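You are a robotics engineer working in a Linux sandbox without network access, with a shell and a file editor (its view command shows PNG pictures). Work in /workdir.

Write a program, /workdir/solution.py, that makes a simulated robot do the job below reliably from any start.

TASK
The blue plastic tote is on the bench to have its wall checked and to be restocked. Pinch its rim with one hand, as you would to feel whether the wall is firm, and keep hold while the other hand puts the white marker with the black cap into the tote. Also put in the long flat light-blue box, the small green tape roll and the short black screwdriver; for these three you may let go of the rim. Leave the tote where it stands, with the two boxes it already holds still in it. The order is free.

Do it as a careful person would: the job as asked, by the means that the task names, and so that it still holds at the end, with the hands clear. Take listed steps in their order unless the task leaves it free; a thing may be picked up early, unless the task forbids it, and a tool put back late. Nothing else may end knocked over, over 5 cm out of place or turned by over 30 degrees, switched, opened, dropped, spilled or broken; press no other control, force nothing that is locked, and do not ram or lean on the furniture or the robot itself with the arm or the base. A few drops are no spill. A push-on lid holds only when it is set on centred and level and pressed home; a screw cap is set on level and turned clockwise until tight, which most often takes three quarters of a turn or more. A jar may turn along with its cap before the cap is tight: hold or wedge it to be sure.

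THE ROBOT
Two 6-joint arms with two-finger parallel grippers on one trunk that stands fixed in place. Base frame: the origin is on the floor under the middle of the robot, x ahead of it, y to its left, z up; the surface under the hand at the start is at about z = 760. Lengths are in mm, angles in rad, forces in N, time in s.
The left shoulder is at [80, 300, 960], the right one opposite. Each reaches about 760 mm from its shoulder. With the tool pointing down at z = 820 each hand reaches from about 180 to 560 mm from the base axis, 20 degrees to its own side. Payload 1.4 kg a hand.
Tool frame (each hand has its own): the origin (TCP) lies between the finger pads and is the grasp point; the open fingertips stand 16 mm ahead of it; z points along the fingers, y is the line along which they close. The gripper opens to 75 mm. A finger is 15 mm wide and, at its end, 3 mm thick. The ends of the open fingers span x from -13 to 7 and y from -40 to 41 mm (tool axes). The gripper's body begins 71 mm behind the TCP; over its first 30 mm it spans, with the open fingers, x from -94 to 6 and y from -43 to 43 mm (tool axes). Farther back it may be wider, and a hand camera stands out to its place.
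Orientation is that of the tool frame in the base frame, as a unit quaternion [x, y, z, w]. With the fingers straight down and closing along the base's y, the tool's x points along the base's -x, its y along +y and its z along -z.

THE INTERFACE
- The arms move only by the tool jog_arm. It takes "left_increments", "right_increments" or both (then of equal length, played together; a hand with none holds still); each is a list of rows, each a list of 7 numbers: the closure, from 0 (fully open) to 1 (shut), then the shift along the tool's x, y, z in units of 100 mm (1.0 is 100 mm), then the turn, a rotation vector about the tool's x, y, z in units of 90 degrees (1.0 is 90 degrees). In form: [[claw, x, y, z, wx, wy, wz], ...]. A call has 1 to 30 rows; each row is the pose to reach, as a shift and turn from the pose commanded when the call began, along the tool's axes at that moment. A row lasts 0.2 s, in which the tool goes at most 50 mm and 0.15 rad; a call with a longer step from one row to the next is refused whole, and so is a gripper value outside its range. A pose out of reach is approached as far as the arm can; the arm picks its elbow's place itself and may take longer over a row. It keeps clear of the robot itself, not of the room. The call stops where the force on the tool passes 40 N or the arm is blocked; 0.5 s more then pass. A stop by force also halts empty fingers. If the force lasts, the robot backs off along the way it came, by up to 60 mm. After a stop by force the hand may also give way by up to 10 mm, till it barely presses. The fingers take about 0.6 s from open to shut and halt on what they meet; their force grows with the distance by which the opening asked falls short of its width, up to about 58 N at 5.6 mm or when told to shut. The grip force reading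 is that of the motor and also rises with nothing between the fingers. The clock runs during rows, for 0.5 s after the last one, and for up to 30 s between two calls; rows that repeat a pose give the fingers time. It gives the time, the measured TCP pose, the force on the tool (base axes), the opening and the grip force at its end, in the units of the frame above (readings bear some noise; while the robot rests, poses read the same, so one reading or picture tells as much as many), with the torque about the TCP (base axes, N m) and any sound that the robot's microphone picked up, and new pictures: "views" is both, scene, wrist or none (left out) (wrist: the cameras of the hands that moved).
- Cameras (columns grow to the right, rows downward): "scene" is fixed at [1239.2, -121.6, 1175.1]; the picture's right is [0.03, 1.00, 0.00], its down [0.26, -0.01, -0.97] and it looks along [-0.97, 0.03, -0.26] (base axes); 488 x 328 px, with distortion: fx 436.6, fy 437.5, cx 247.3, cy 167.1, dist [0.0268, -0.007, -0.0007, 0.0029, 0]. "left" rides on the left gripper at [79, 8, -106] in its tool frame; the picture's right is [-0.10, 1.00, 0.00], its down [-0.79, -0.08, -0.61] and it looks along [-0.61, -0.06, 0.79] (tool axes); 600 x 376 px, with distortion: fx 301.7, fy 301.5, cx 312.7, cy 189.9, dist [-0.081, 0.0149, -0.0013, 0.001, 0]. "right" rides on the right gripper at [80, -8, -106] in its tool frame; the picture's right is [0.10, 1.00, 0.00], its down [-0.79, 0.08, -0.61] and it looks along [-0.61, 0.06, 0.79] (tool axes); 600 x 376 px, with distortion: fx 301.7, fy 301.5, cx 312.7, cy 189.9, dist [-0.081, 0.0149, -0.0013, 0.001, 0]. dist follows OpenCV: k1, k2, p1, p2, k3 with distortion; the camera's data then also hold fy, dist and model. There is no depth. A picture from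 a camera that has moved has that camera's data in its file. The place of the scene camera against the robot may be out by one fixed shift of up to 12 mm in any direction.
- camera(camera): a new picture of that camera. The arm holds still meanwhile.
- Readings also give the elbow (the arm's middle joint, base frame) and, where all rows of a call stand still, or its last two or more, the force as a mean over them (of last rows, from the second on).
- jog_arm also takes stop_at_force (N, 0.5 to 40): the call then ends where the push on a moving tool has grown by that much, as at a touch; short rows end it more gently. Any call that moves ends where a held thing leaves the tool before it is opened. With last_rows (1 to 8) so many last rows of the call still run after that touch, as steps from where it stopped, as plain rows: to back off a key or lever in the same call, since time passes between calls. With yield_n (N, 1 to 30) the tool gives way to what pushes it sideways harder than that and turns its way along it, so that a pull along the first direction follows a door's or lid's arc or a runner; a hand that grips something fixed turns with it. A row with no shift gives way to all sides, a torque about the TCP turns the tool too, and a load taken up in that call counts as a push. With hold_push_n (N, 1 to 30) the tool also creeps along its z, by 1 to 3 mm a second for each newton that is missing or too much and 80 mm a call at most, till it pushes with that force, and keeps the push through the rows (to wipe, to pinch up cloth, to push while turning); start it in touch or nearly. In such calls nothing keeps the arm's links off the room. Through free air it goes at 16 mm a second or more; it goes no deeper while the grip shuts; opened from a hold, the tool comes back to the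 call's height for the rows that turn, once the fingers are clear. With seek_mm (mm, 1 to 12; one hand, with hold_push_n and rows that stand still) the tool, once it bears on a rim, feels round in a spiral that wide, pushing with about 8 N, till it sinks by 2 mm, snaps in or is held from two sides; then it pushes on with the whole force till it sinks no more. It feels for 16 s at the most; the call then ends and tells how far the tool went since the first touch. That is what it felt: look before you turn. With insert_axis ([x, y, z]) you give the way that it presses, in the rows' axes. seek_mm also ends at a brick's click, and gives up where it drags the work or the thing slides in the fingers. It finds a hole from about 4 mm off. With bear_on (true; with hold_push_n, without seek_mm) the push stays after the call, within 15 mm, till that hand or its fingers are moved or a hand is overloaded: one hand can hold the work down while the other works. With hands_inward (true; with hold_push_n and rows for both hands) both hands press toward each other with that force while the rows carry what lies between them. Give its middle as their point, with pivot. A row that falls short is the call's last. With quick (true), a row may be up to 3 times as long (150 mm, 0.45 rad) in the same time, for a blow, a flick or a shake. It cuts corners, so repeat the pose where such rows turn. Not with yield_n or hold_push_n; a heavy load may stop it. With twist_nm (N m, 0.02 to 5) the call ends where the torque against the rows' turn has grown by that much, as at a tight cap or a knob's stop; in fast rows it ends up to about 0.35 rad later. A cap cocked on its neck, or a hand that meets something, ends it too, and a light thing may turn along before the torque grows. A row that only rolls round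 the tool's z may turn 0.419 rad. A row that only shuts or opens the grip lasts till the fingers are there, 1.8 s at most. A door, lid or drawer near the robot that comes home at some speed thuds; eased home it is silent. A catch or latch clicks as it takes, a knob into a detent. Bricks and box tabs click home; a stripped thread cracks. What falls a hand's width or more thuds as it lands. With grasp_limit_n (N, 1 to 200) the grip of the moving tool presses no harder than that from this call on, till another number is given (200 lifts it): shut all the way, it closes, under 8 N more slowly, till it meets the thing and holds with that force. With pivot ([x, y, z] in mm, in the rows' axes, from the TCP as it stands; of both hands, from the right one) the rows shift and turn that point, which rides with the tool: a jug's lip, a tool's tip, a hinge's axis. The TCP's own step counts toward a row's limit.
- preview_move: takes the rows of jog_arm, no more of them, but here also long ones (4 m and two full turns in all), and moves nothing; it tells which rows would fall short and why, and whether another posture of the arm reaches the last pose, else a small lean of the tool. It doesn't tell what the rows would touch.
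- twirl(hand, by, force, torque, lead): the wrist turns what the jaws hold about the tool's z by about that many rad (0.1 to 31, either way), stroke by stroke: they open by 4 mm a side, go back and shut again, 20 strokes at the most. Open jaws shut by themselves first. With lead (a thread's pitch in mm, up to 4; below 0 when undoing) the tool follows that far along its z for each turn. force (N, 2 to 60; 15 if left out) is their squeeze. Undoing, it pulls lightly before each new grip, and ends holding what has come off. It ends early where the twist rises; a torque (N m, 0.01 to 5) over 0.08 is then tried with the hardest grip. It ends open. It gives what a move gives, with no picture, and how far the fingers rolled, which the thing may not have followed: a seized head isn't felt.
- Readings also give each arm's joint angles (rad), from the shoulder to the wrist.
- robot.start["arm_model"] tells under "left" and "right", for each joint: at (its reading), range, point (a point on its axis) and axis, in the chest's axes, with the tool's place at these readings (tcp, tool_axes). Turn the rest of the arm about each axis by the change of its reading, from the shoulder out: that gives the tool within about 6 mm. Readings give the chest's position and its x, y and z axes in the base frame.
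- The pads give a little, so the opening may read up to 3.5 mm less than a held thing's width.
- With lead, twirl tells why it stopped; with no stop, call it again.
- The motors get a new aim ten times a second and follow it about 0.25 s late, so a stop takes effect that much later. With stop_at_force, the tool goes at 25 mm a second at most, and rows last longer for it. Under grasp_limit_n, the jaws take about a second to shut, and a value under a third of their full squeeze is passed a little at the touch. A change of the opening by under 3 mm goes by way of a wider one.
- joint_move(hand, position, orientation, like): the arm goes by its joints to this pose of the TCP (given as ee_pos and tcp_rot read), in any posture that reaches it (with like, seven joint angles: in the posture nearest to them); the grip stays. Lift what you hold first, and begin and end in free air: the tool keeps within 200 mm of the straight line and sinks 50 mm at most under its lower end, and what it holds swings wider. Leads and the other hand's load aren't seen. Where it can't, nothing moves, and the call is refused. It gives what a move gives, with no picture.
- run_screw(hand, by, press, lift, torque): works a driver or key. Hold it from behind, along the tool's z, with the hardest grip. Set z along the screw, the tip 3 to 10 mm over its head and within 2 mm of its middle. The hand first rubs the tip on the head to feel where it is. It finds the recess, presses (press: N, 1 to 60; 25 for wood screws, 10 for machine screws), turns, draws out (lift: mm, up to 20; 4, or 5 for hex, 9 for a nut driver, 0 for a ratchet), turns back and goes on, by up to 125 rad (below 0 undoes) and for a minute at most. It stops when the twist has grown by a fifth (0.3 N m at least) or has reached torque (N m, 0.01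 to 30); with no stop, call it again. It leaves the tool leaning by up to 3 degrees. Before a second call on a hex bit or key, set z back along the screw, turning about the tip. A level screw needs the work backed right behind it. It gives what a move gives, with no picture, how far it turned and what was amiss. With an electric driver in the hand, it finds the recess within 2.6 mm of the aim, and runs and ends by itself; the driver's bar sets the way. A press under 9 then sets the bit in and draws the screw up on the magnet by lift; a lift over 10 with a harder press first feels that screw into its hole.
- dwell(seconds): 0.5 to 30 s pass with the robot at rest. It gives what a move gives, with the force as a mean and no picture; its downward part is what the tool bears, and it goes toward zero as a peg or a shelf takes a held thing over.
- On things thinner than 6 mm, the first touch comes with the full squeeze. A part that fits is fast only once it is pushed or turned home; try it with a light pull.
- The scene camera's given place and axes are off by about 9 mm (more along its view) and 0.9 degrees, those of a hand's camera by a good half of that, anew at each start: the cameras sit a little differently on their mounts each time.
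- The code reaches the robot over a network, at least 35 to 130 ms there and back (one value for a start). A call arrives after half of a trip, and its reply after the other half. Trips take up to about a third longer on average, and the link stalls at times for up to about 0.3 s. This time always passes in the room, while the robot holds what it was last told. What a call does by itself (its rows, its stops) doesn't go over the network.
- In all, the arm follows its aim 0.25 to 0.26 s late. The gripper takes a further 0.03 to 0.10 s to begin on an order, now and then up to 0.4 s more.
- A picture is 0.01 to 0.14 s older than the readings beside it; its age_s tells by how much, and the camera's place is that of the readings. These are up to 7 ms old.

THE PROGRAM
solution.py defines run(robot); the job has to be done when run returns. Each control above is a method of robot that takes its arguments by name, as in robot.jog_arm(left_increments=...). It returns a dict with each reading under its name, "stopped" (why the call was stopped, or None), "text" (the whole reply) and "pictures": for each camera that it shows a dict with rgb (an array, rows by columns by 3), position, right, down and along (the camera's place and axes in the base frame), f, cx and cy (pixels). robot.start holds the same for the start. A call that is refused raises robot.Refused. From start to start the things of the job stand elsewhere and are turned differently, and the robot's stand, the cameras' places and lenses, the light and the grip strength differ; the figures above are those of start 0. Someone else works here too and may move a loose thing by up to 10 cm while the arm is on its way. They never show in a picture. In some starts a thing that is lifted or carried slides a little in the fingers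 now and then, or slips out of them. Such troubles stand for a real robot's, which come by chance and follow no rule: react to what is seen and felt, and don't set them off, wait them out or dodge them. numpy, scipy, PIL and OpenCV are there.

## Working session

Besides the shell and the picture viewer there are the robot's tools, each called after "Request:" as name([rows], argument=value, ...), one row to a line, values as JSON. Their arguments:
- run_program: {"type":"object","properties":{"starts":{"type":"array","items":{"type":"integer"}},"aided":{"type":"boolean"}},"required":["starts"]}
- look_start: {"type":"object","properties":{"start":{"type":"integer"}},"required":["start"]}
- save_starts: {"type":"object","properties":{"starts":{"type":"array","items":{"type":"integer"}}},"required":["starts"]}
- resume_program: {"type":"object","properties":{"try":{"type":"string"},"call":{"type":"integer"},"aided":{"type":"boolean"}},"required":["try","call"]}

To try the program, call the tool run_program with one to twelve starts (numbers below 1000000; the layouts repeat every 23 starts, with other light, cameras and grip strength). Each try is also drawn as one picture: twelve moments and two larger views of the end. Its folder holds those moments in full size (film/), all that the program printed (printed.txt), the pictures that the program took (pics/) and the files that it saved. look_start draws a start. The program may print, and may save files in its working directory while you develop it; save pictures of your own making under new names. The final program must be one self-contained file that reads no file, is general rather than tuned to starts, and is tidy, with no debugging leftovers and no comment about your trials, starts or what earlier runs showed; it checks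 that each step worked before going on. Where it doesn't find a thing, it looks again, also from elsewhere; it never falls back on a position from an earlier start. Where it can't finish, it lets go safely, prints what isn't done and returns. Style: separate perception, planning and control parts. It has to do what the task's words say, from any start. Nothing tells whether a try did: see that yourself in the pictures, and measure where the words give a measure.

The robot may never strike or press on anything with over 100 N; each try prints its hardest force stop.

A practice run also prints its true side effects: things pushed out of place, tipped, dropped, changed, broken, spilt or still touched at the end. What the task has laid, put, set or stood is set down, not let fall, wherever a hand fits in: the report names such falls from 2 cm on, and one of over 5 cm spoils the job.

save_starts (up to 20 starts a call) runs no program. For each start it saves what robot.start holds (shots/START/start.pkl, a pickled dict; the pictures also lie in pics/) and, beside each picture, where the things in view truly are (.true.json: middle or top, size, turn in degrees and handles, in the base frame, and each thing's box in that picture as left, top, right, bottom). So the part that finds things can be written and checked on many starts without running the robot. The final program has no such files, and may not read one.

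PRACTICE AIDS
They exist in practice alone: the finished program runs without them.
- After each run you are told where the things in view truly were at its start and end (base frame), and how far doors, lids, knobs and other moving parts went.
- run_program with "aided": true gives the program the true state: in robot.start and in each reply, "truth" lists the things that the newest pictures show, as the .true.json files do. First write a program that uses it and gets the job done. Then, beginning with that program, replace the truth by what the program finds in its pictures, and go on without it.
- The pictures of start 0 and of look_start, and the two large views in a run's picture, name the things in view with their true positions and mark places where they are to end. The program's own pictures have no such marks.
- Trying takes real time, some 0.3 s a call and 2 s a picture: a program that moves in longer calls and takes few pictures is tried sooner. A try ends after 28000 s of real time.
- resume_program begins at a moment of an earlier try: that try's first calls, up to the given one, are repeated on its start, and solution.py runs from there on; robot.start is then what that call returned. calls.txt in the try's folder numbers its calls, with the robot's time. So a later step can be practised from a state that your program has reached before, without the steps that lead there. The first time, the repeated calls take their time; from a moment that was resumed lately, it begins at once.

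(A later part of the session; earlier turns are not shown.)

```bash
cd /workdir; mkdir -p dev; cat > dev/tab.py <<'E'
import json,pickle,sys
names=set()
for s in range(40):
    try: d=json.load(open(f'shots/{s}/pics/000_scene.true.json'))
    except: continue
    T={t['name']:t for t in d['things']}
    names|=set(T)
    st=pickle.load(open(f'shots/{s}/start.pkl','rb'))
    out=f'{s:2d} '
    for n in ['blue tote','marker pen','nozzle strip box','insulating tape','stubby screwdriver','filter box','swab box']:
        t=T.get(n)
        if t: out+=f"{n[:6]} {t['centre'][0]:4.0f},{t['centre'][1]:5.0f},{t['centre'][2]:3.0f} y{t['yaw']:5.0f} | "
        else: out+=n[:6]+' ---- | '
    print(out)
print(names)
for s in range(40):
    try: d=json.load(open(f'shots/{s}/pics/000_scene.true.json'))
    except: continue
    T={t['name']:t for t in d['things']}
    st=pickle.load(open(f'shots/{s}/start.pkl','rb'))
    print(s,[T[n]['size'] for n in ['blue tote','marker pen','nozzle strip box','insulating tape','stubby screwdriver','filter box','swab box'] if n in T], T['blue tote']['foot_top_z'], st['left_ee_pos'], st['pictures']['scene']['position'], T.get('blue print button',{}).get('centre'), len(T))
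E
python3 dev/tab.py
```

```text
 0 blue t  455, -116,804 y   77 | marker  432, -302,769 y   20 | nozzle  526,  177,770 y  100 | insula  405,  265,769 y  -84 | stubby  498, -407,776 y -164 | filter  435, -156,795 y  167 | swab b  465,  -74,795 y  167 | 
 1 blue t  412,  -37,804 y -176 | marker  529, -230,769 y  -10 | nozzle  447,  221,770 y -155 | insula  572,  449,769 y  113 | stubby  503, -348,776 y  114 | filter  456,  -44,795 y  -86 | swab b  369,  -40,795 y  -86 | 
 2 blue t  436,   27,804 y -148 | marker  390, -279,769 y -176 | nozzle  398,  342,770 y  -33 | insula  604,  454,769 y  -72 | stubby  463, -467,776 y  162 | filter  478,   41,795 y  -58 | swab b  399,    4,795 y  -58 | 
 3 blue t  419,  -19,804 y -173 | marker  352, -207,769 y -172 | nozzle  357,  250,770 y   47 | insula  462,  501,769 y  -44 | stubby  456, -444,776 y   65 | filter  463,  -24,795 y  -83 | swab b  376,  -24,795 y  -83 | 
 4 blue t  482,  -71,804 y   99 | marker  443, -242,769 y  -20 | nozzle  436,  256,770 y  149 | insula  583,  402,769 y  -64 | stubby  397, -360,776 y -100 | filter  479, -115,795 y -171 | swab b  475,  -29,795 y -171 | 
 5 blue t  465,  -39,804 y  154 | marker  480, -250,769 y    0 | nozzle  425,  209,770 y -174 | insula  561,  440,769 y  171 | stubby  484, -457,776 y  -31 | filter  499,  -67,795 y -116 | swab b  426,  -20,795 y -116 | 
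 6 blue t  469,    0,804 y   -2 | marker  422, -324,769 y  -95 | nozzle  431,  265,770 y -109 | insula  551,  313,769 y   26 | stubby  567, -364,776 y  -58 | filter  426,   12,795 y   88 | swab b  512,   -2,795 y   88 | 
 7 blue t  527,    2,804 y   14 | marker  561, -244,769 y   61 | nozzle  519,  318,770 y    8 | insula  518,  568,769 y  -31 | stubby  578, -417,776 y -166 | filter  483,    1,795 y  104 | swab b  569,   13,795 y  104 | 
 8 blue t  422,  -40,804 y   -5 | marker  513, -277,769 y  -76 | nozzle  480,  257,770 y -136 | insula  374,  399,769 y   79 | stubby  453, -423,776 y  160 | filter  380,  -26,795 y   85 | swab b  465,  -44,795 y   85 | 
 9 blue t  455,    5,804 y   96 | marker  434, -227,769 y   88 | nozzle  402,  181,770 y   -9 | insula  393,  321,769 y   67 | stubby  385, -433,776 y   40 | filter  450,  -39,795 y -174 | swab b  450,   48,795 y -174 | 
10 blue t  527,  -10,804 y  -92 | marker  554, -239,769 y   81 | nozzle  443,  269,770 y    4 | insula  629,  320,769 y   76 | stubby  559, -362,776 y -179 | filter  538,   33,795 y   -2 | swab b  526,  -53,795 y   -2 | 
11 blue t  550,   33,804 y -171 | marker  519, -236,769 y  116 | nozzle  532,  298,770 y  -25 | insula  516,  414,769 y  175 | stubby  507, -456,776 y  -43 | filter  594,   30,795 y  -81 | swab b  508,   26,795 y  -81 | 
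12 blue t  540,  -50,804 y    0 | marker  505, -289,769 y   11 | nozzle  572,  171,770 y  162 | insula  623,  471,769 y  -37 | stubby  548, -370,776 y -159 | filter  497,  -40,795 y   90 | swab b  583,  -50,795 y   90 | 
13 blue t  451,  -82,804 y -174 | marker  508, -377,769 y  -67 | nozzle  553,  299,770 y  -89 | insula  475,  359,769 y  -99 | stubby  378, -385,776 y  -36 | filter  495,  -87,795 y  -84 | swab b  408,  -87,795 y  -84 | 
14 blue t  451,  -11,804 y   57 | marker  478, -241,769 y  151 | nozzle  422,  289,770 y   40 | insula  473,  497,769 y  -67 | stubby  530, -379,776 y -111 | filter  419,  -42,795 y  147 | swab b  475,   25,795 y  147 | 
15 blue t  418,  -88,804 y -123 | marker  429, -387,769 y  151 | nozzle  496,  229,770 y   84 | insula  448,  392,769 y  -12 | stubby  450, -512,776 y -146 | filter  450,  -57,795 y  -33 | swab b  395, -124,795 y  -33 | 
16 blue t  445,  -16,804 y   62 | marker  545, -221,769 y  166 | nozzle  444,  204,770 y   12 | insula  527,  502,769 y  155 | stubby  368, -242,776 y -134 | filter  416,  -49,795 y  152 | swab b  465,   22,795 y  152 | 
17 blue t  477,   61,804 y  173 | marker  434, -154,769 y -176 | nozzle  478,  394,770 y   97 | insula  565,  487,769 y  177 | stubby  595, -414,776 y  148 | filter  519,   46,795 y  -97 | swab b  434,   66,795 y  -97 | 
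18 blue t  441,  -49,804 y  107 | marker  354, -273,769 y   80 | nozzle  592,  326,770 y   94 | insula  424,  460,769 y  -57 | stubby  440, -280,776 y   69 | filter  444,  -93,795 y -163 | swab b  428,   -8,795 y -163 | 
19 blue t  499,  -78,804 y   13 | marker  469, -383,769 y   -3 | nozzle  371,  249,770 y -101 | insula  487,  377,769 y -169 | stubby  472, -495,776 y  -84 | filter  455,  -78,795 y  103 | swab b  541,  -68,795 y  103 | 
20 blue t  416,  -35,804 y  -89 | marker  494, -205,769 y  -11 | nozzle  490,  268,770 y   75 | insula  335,  346,769 y -121 | stubby  503, -455,776 y -109 | filter  425,    8,795 y    1 | swab b  417,  -78,795 y    1 | 
21 blue t  432,   -3,804 y  -19 | marker  414, -228,769 y  151 | nozzle  512,  322,770 y   99 | insula  386,  483,769 y -134 | stubby  466, -355,776 y   36 | filter  395,   21,795 y   71 | swab b  473,  -17,795 y   71 | 
22 blue t  417,   16,804 y  -14 | marker  400, -180,769 y   -8 | nozzle  531,  397,770 y  -67 | insula  413,  378,769 y  -76 | stubby  461, -363,776 y -104 | filter  378,   36,795 y   76 | swab b  459,    5,795 y   76 | 
23 blue t  455, -116,804 y   77 | marker  432, -302,769 y   20 | nozzle  526,  177,770 y  100 | insula  405,  265,769 y  -84 | stubby  498, -407,776 y -164 | filter  435, -156,795 y  167 | swab b  465,  -74,795 y  167 | 
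24 blue t  412,  -37,804 y -176 | marker  529, -230,769 y  -10 | nozzle  447,  221,770 y -155 | insula  572,  449,769 y  113 | stubby  503, -348,776 y  114 | filter  456,  -44,795 y  -86 | swab b  369,  -40,795 y  -86 | 
25 blue t  436,   27,804 y -148 | marker  390, -279,769 y -176 | nozzle  398,  342,770 y  -33 | insula  604,  454,769 y  -72 | stubby  463, -467,776 y  162 | filter  478,   41,795 y  -58 | swab b  399,    4,795 y  -58 | 
26 blue t  419,  -19,804 y -173 | marker  352, -207,769 y -172 | nozzle  357,  250,770 y   47 | insula  462,  501,769 y  -44 | stubby  456, -444,776 y   65 | filter  463,  -24,795 y  -83 | swab b  376,  -24,795 y  -83 | 
27 blue t  482,  -71,804 y   99 | marker  443, -242,769 y  -20 | nozzle  436,  256,770 y  149 | insula  583,  402,769 y  -64 | stubby  397, -360,776 y -100 | filter  479, -115,795 y -171 | swab b  475,  -29,795 y -171 | 
28 blue t  465,  -39,804 y  154 | marker  480, -250,769 y    0 | nozzle  425,  209,770 y -174 | insula  561,  440,769 y  171 | stubby  484, -457,776 y  -31 | filter  499,  -67,795 y -116 | swab b  426,  -20,795 y -116 | 
29 blue t  469,    0,804 y   -2 | marker  422, -324,769 y  -95 | nozzle  431,  265,770 y -109 | insula  551,  313,769 y   26 | stubby  567, -364,776 y  -58 | filter  426,   12,795 y   88 | swab b  512,   -2,795 y   88 | 
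30 blue t  527,    2,804 y   14 | marker  561, -244,769 y   61 | nozzle  519,  318,770 y    8 | insula  518,  568,769 y  -31 | stubby  578, -417,776 y -166 | filter  483,    1,795 y  104 | swab b  569,   13,795 y  104 | 
31 blue t  422,  -40,804 y   -5 | marker  513, -277,769 y  -76 | nozzle  480,  257,770 y -136 | insula  374,  399,769 y   79 | stubby  453, -423,776 y  160 | filter  380,  -26,795 y   85 | swab b  465,  -44,795 y   85 | 
32 blue t  455,    5,804 y   96 | marker  434, -227,769 y   88 | nozzle  402,  181,770 y   -9 | insula  393,  321,769 y   67 | stubby  385, -433,776 y   40 | filter  450,  -39,795 y -174 | swab b  450,   48,795 y -174 | 
33 blue t  527,  -10,804 y  -92 | marker  554, -239,769 y   81 | nozzle  443,  269,770 y    4 | insula  629,  320,769 y   76 | stubby  559, -362,776 y -179 | filter  538,   33,795 y   -2 | swab b  526,  -53,795 y   -2 | 
34 blue t  550,   33,804 y -171 | marker  519, -236,769 y  116 | nozzle  532,  298,770 y  -25 | insula  516,  414,769 y  175 | stubby  507, -456,776 y  -43 | filter  594,   30,795 y  -81 | swab b  508,   26,795 y  -81 | 
35 blue t  540,  -50,804 y    0 | marker  505, -289,769 y   11 | nozzle  572,  171,770 y  162 | insula  623,  471,769 y  -37 | stubby  548, -370,776 y -159 | filter  497,  -40,795 y   90 | swab b  583,  -50,795 y   90 | 
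36 blue t  451,  -82,804 y -174 | marker  508, -377,769 y  -67 | nozzle  553,  299,770 y  -89 | insula  475,  359,769 y  -99 | stubby  378, -385,776 y  -36 | filter  495,  -87,795 y  -84 | swab b  408,  -87,795 y  -84 | 
37 blue t  451,  -11,804 y   57 | marker  478, -241,769 y  151 | nozzle  422,  289,770 y   40 | insula  473,  497,769 y  -67 | stubby  530, -379,776 y -111 | filter  419,  -42,795 y  147 | swab b  475,   25,795 y  147 | 
38 blue t  418,  -88,804 y -123 | marker  429, -387,769 y  151 | nozzle  496,  229,770 y   84 | insula  448,  392,769 y  -12 | stubby  450, -512,776 y -146 | filter  450,  -57,795 y  -33 | swab b  395, -124,795 y  -33 | 
39 blue t  445,  -16,804 y   62 | marker  545, -221,769 y  166 | nozzle  444,  204,770 y   12 | insula  527,  502,769 y  155 | stubby  368, -242,776 y -134 | filter  416,  -49,795 y  152 | swab b  465,   22,795 y  152 | 
{'tape drawer', 'proof sheet', 'tool drawer', 'filter box', 'nozzle strip box', 'blue tote', 'lint-free foam pad', 'lab beaker', 'cartridge drawer', 'bench scale', 'marker pen', 'rubber stamp', 'swab box', 'ink cartridge', 'stubby screwdriver', 'blue print button', 'insulating tape', 'bench scale tare button', 'ink pad', 'proof head', 'proof printer power switch'}
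0 [[208.0, 284.0, 88.0], [135.0, 20.0, 18.0], [205.0, 46.0, 20.0], [62.0, 62.0, 19.0], [95.0, 36.0, 33.0], [210.0, 78.0, 62.0], [220.0, 78.0, 62.0]] [760.0, 848.0] [396.7, 302.1, 885.6] [1239.2 -121.6 1175.1] [685.0, -262.0, 788.0] 16
1 [[208.0, 284.0, 88.0], [135.0, 20.0, 18.0], [205.0, 46.0, 20.0], [62.0, 62.0, 19.0], [95.0, 36.0, 33.0], [210.0, 78.0, 62.0], [220.0, 78.0, 62.0]] [760.0, 848.0] [397.5, 299.4, 885.2] [1237.3  -35.8 1346.4] [685.0, -212.0, 788.0] 16
2 [[208.0, 284.0, 88.0], [135.0, 20.0, 18.0], [205.0, 46.0, 20.0], [62.0, 62.0, 19.0], [95.0, 36.0, 33.0], [210.0, 78.0, 62.0], [220.0, 78.0, 62.0]] [760.0, 848.0] [399.0, 302.5, 884.9] [1309.7  255.9 1220.6] [685.0, -212.0, 788.0] 16
3 [[208.0, 284.0, 88.0], [135.0, 20.0, 18.0], [205.0, 46.0, 20.0], [62.0, 62.0, 19.0], [95.0, 36.0, 33.0], [210.0, 78.0, 62.0], [220.0, 78.0, 62.0]] [760.0, 848.0] [398.9, 301.5, 886.3] [1228.1 -130.4 1368. ] [635.0, -212.0, 788.0] 16
4 [[208.0, 284.0, 88.0], [135.0, 20.0, 18.0], [205.0, 46.0, 20.0], [62.0, 62.0, 19.0], [95.0, 36.0, 33.0], [210.0, 78.0, 62.0], [220.0, 78.0, 62.0]] [760.0, 848.0] [396.4, 300.5, 885.6] [ 981.6 -598.4 1316.8] [685.0, -212.0, 788.0] 16
5 [[208.0, 284.0, 88.0], [135.0, 20.0, 18.0], [205.0, 46.0, 20.0], [62.0, 62.0, 19.0], [95.0, 36.0, 33.0], [210.0, 78.0, 62.0], [220.0, 78.0, 62.0]] [760.0, 848.0] [397.1, 300.9, 885.0] [1660.4   91.8 1326.7] [685.0, -212.0, 788.0] 16
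6 [[208.0, 284.0, 88.0], [135.0, 20.0, 18.0], [205.0, 46.0, 20.0], [62.0, 62.0, 19.0], [95.0, 36.0, 33.0], [210.0, 78.0, 62.0], [220.0, 78.0, 62.0]] [760.0, 848.0] [396.6, 302.4, 885.4] [1024.3  547.1 1289.4] [735.0, -212.0, 788.0] 16
7 [[208.0, 284.0, 88.0], [135.0, 20.0, 18.0], [205.0, 46.0, 20.0], [62.0, 62.0, 19.0], [95.0, 36.0, 33.0], [210.0, 78.0, 62.0], [220.0, 78.0, 62.0]] [760.0, 848.0] [396.7, 298.5, 885.4] [1321.5 -392.7 1212.1] [735.0, -162.0, 788.0] 16
8 [[208.0, 284.0, 88.0], [135.0, 20.0, 18.0], [205.0, 46.0, 20.0], [62.0, 62.0, 19.0], [95.0, 36.0, 33.0], [210.0, 78.0, 62.0], [220.0, 78.0, 62.0]] [760.0, 849.0] [398.1, 297.5, 885.5] [ 891.5 -739.6 1204.7] [685.0, -212.0, 788.0] 16
9 [[208.0, 284.0, 88.0], [135.0, 20.0, 18.0], [205.0, 46.0, 20.0], [62.0, 62.0, 19.0], [95.0, 36.0, 33.0], [210.0, 78.0, 62.0], [220.0, 78.0, 62.0]] [760.0, 848.0] [398.1, 300.6, 885.7] [1211.8   66.9 1220.7] [685.0, -212.0, 788.0] 16
10 [[208.0, 284.0, 88.0], [135.0, 20.0, 18.0], [205.0, 46.0, 20.0], [62.0, 62.0, 19.0], [95.0, 36.0, 33.0], [210.0, 78.0, 62.0], [220.0, 78.0, 62.0]] [760.0, 848.0] [394.7, 303.0, 886.6] [1195.5 -256.3 1318.4] [735.0, -212.0, 788.0] 16
11 [[208.0, 284.0, 88.0], [135.0, 20.0, 18.0], [205.0, 46.0, 20.0], [62.0, 62.0, 19.0], [95.0, 36.0, 33.0], [210.0, 78.0, 62.0], [220.0, 78.0, 62.0]] [760.0, 848.0] [399.5, 300.1, 884.0] [1522.4  569.5 1408.8] [735.0, -212.0, 788.0] 16
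12 [[208.0, 284.0, 88.0], [135.0, 20.0, 18.0], [205.0, 46.0, 20.0], [62.0, 62.0, 19.0], [95.0, 36.0, 33.0], [210.0, 78.0, 62.0], [220.0, 78.0, 62.0]] [760.0, 848.0] [397.6, 297.4, 885.1] [1332.7  198.6 1301.7] [735.0, -262.0, 788.0] 16
13 [[208.0, 284.0, 88.0], [135.0, 20.0, 18.0], [205.0, 46.0, 20.0], [62.0, 62.0, 19.0], [95.0, 36.0, 33.0], [210.0, 78.0, 62.0], [220.0, 78.0, 62.0]] [760.0, 848.0] [398.2, 300.4, 885.8] [ 923.7 -806.2 1234. ] None 14
14 [[208.0, 284.0, 88.0], [135.0, 20.0, 18.0], [205.0, 46.0, 20.0], [62.0, 62.0, 19.0], [95.0, 36.0, 33.0], [210.0, 78.0, 62.0], [220.0, 78.0, 62.0]] [760.0, 848.0] [393.1, 300.6, 889.6] [1168.1 -438.1 1295.3] [685.0, -162.0, 788.0] 16
15 [[208.0, 284.0, 88.0], [135.0, 20.0, 18.0], [205.0, 46.0, 20.0], [62.0, 62.0, 19.0], [95.0, 36.0, 33.0], [210.0, 78.0, 62.0], [220.0, 78.0, 62.0]] [760.0, 848.0] [395.3, 300.0, 888.3] [1110.9  980.  1296.1] [635.0, -262.0, 788.0] 16
16 [[208.0, 284.0, 88.0], [135.0, 20.0, 18.0], [205.0, 46.0, 20.0], [62.0, 62.0, 19.0], [95.0, 36.0, 33.0], [210.0, 78.0, 62.0], [220.0, 78.0, 62.0]] [760.0, 848.0] [397.8, 300.0, 885.3] [1224.3  274.7 1246.6] [685.0, -212.0, 788.0] 16
17 [[208.0, 284.0, 88.0], [135.0, 20.0, 18.0], [205.0, 46.0, 20.0], [62.0, 62.0, 19.0], [95.0, 36.0, 33.0], [210.0, 78.0, 62.0], [220.0, 78.0, 62.0]] [760.0, 848.0] [396.8, 300.2, 884.6] [1135.6 -601.1 1231.9] [735.0, -162.0, 788.0] 16
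18 [[208.0, 284.0, 88.0], [135.0, 20.0, 18.0], [205.0, 46.0, 20.0], [62.0, 62.0, 19.0], [95.0, 36.0, 33.0], [210.0, 78.0, 62.0], [220.0, 78.0, 62.0]] [760.0, 848.0] [396.5, 297.6, 885.1] [1143.7 -234.1 1264.9] [685.0, -212.0, 788.0] 16
19 [[208.0, 284.0, 88.0], [135.0, 20.0, 18.0], [205.0, 46.0, 20.0], [62.0, 62.0, 19.0], [95.0, 36.0, 33.0], [210.0, 78.0, 62.0], [220.0, 78.0, 62.0]] [760.0, 848.0] [398.4, 302.7, 884.8] [1530.6 -554.4 1325.7] [685.0, -262.0, 788.0] 16
20 [[208.0, 284.0, 88.0], [135.0, 20.0, 18.0], [205.0, 46.0, 20.0], [62.0, 62.0, 19.0], [95.0, 36.0, 33.0], [210.0, 78.0, 62.0], [220.0, 78.0, 62.0]] [760.0, 848.0] [396.9, 299.6, 885.3] [1546.3  -83.8 1483. ] [635.0, -212.0, 788.0] 16
21 [[208.0, 284.0, 88.0], [135.0, 20.0, 18.0], [205.0, 46.0, 20.0], [62.0, 62.0, 19.0], [95.0, 36.0, 33.0], [210.0, 78.0, 62.0], [220.0, 78.0, 62.0]] [760.0, 849.0] [397.6, 299.2, 885.3] [1498.5 -370.7 1429.3] [685.0, -162.0, 788.0] 16
22 [[208.0, 284.0, 88.0], [135.0, 20.0, 18.0], [205.0, 46.0, 20.0], [62.0, 62.0, 19.0], [95.0, 36.0, 33.0], [210.0, 78.0, 62.0], [220.0, 78.0, 62.0]] [760.0, 848.0] [393.8, 300.0, 889.1] [1148.4 -332.6 1326.6] [685.0, -162.0, 788.0] 16
23 [[208.0, 284.0, 88.0], [135.0, 20.0, 18.0], [205.0, 46.0, 20.0], [62.0, 62.0, 19.0], [95.0, 36.0, 33.0], [210.0, 78.0, 62.0], [220.0, 78.0, 62.0]] [760.0, 848.0] [396.9, 299.4, 885.7] [1187.1   45.5 1309.2] [685.0, -262.0, 788.0] 16
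24 [[208.0, 284.0, 88.0], [135.0, 20.0, 18.0], [205.0, 46.0, 20.0], [62.0, 62.0, 19.0], [95.0, 36.0, 33.0], [210.0, 78.0, 62.0], [220.0, 78.0, 62.0]] [760.0, 848.0] [397.1, 299.6, 884.8] [1213.5  438.1 1150.2] [685.0, -212.0, 788.0] 16
25 [[208.0, 284.0, 88.0], [135.0, 20.0, 18.0], [205.0, 46.0, 20.0], [62.0, 62.0, 19.0], [95.0, 36.0, 33.0], [210.0, 78.0, 62.0], [220.0, 78.0, 62.0]] [760.0, 848.0] [399.3, 300.9, 885.6] [1310.3  173.1 1283.2] [685.0, -212.0, 788.0] 16
26 [[208.0, 284.0, 88.0], [135.0, 20.0, 18.0], [205.0, 46.0, 20.0], [62.0, 62.0, 19.0], [95.0, 36.0, 33.0], [210.0, 78.0, 62.0], [220.0, 78.0, 62.0]] [760.0, 848.0] [399.1, 301.1, 886.1] [1594.9  -83.9 1410.3] [635.0, -212.0, 788.0] 16
27 [[208.0, 284.0, 88.0], [135.0, 20.0, 18.0], [205.0, 46.0, 20.0], [62.0, 62.0, 19.0], [95.0, 36.0, 33.0], [210.0, 78.0, 62.0], [220.0, 78.0, 62.0]] [760.0, 848.0] [396.2, 297.8, 884.9] [1071.2 -513.4 1292.6] [685.0, -212.0, 788.0] 16
28 [[208.0, 284.0, 88.0], [135.0, 20.0, 18.0], [205.0, 46.0, 20.0], [62.0, 62.0, 19.0], [95.0, 36.0, 33.0], [210.0, 78.0, 62.0], [220.0, 78.0, 62.0]] [760.0, 848.0] [397.4, 296.6, 885.8] [1586.6  433.6 1318. ] [685.0, -212.0, 788.0] 16
29 [[208.0, 284.0, 88.0], [135.0, 20.0, 18.0], [205.0, 46.0, 20.0], [62.0, 62.0, 19.0], [95.0, 36.0, 33.0], [210.0, 78.0, 62.0], [220.0, 78.0, 62.0]] [760.0, 848.0] [396.8, 300.3, 885.2] [ 749.7 -773.  1338.8] [735.0, -212.0, 788.0] 16
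30 [[208.0, 284.0, 88.0], [135.0, 20.0, 18.0], [205.0, 46.0, 20.0], [62.0, 62.0, 19.0], [95.0, 36.0, 33.0], [210.0, 78.0, 62.0], [220.0, 78.0, 62.0]] [760.0, 848.0] [396.8, 302.4, 885.6] [1402.8   30.1 1339.8] [735.0, -162.0, 788.0] 16
31 [[208.0, 284.0, 88.0], [135.0, 20.0, 18.0], [205.0, 46.0, 20.0], [62.0, 62.0, 19.0], [95.0, 36.0, 33.0], [210.0, 78.0, 62.0], [220.0, 78.0, 62.0]] [760.0, 849.0] [398.1, 298.5, 885.3] [1557.  -310.8 1332.2] [685.0, -212.0, 788.0] 16
32 [[208.0, 284.0, 88.0], [135.0, 20.0, 18.0], [205.0, 46.0, 20.0], [62.0, 62.0, 19.0], [95.0, 36.0, 33.0], [210.0, 78.0, 62.0], [220.0, 78.0, 62.0]] [760.0, 848.0] [398.0, 298.7, 885.7] [1193.4 -147.1 1289.2] [685.0, -212.0, 788.0] 16
33 [[208.0, 284.0, 88.0], [135.0, 20.0, 18.0], [205.0, 46.0, 20.0], [62.0, 62.0, 19.0], [95.0, 36.0, 33.0], [210.0, 78.0, 62.0], [220.0, 78.0, 62.0]] [760.0, 848.0] [396.2, 297.6, 887.0] [1225.1 -249.9 1249. ] [735.0, -212.0, 788.0] 16
34 [[208.0, 284.0, 88.0], [135.0, 20.0, 18.0], [205.0, 46.0, 20.0], [62.0, 62.0, 19.0], [95.0, 36.0, 33.0], [210.0, 78.0, 62.0], [220.0, 78.0, 62.0]] [760.0, 848.0] [399.2, 303.5, 885.1] [1384.3  784.  1375. ] [735.0, -212.0, 788.0] 16
35 [[208.0, 284.0, 88.0], [135.0, 20.0, 18.0], [205.0, 46.0, 20.0], [62.0, 62.0, 19.0], [95.0, 36.0, 33.0], [210.0, 78.0, 62.0], [220.0, 78.0, 62.0]] [760.0, 848.0] [397.8, 298.9, 885.4] [1613.6 -275.1 1455. ] [735.0, -262.0, 788.0] 16
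36 [[208.0, 284.0, 88.0], [135.0, 20.0, 18.0], [205.0, 46.0, 20.0], [62.0, 62.0, 19.0], [95.0, 36.0, 33.0], [210.0, 78.0, 62.0], [220.0, 78.0, 62.0]] [760.0, 848.0] [398.1, 299.9, 886.0] [ 906.9 -839.5 1164.6] None 14
37 [[208.0, 284.0, 88.0], [135.0, 20.0, 18.0], [205.0, 46.0, 20.0], [62.0, 62.0, 19.0], [95.0, 36.0, 33.0], [210.0, 78.0, 62.0], [220.0, 78.0, 62.0]] [760.0, 848.0] [393.3, 299.9, 889.4] [1609.7 -177.5 1440.4] [685.0, -162.0, 788.0] 16
38 [[208.0, 284.0, 88.0], [135.0, 20.0, 18.0], [205.0, 46.0, 20.0], [62.0, 62.0, 19.0], [95.0, 36.0, 33.0], [210.0, 78.0, 62.0], [220.0, 78.0, 62.0]] [760.0, 848.0] [394.1, 300.0, 887.4] [ 930.7 -754.4 1356.4] [635.0, -262.0, 788.0] 16
39 [[208.0, 284.0, 88.0], [135.0, 20.0, 18.0], [205.0, 46.0, 20.0], [62.0, 62.0, 19.0], [95.0, 36.0, 33.0], [210.0, 78.0, 62.0], [220.0, 78.0, 62.0]] [760.0, 848.0] [398.0, 300.8, 885.2] [1260.7  139.8 1159.8] [685.0, -212.0, 788.0] 16
```

```bash
cd /workdir; cat > dev/mont.py <<'E'
import sys,pickle,cv2,numpy as np
cam=sys.argv[1]; a,b=int(sys.argv[2]),int(sys.argv[3])
ims=[]
for s in range(a,b):
    st=pickle.load(open(f'shots/{s}/start.pkl','rb'))
    im=st['pictures'][cam]['rgb'][:,:,::-1].copy()
    cv2.putText(im,f'{s} {im.shape[1]}x{im.shape[0]}',(5,20),0,0.6,(0,255,255),2)
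    ims.append(cv2.resize(im,(488,328) if cam=='scene' else (500,313)))
while len(ims)%3: ims.append(np.zeros_like(ims[0]))
cv2.imwrite(f'dev/m_{cam}_{a}.png',np.vstack([np.hstack(ims[i:i+3]) for i in range(0,len(ims),3)]))
E
python3 dev/mont.py scene 0 12; python3 dev/mont.py scene 12 24;python3 dev/mont.py left 0 12; python3 dev/mont.py right 0 12
```

```text
(no output)
```

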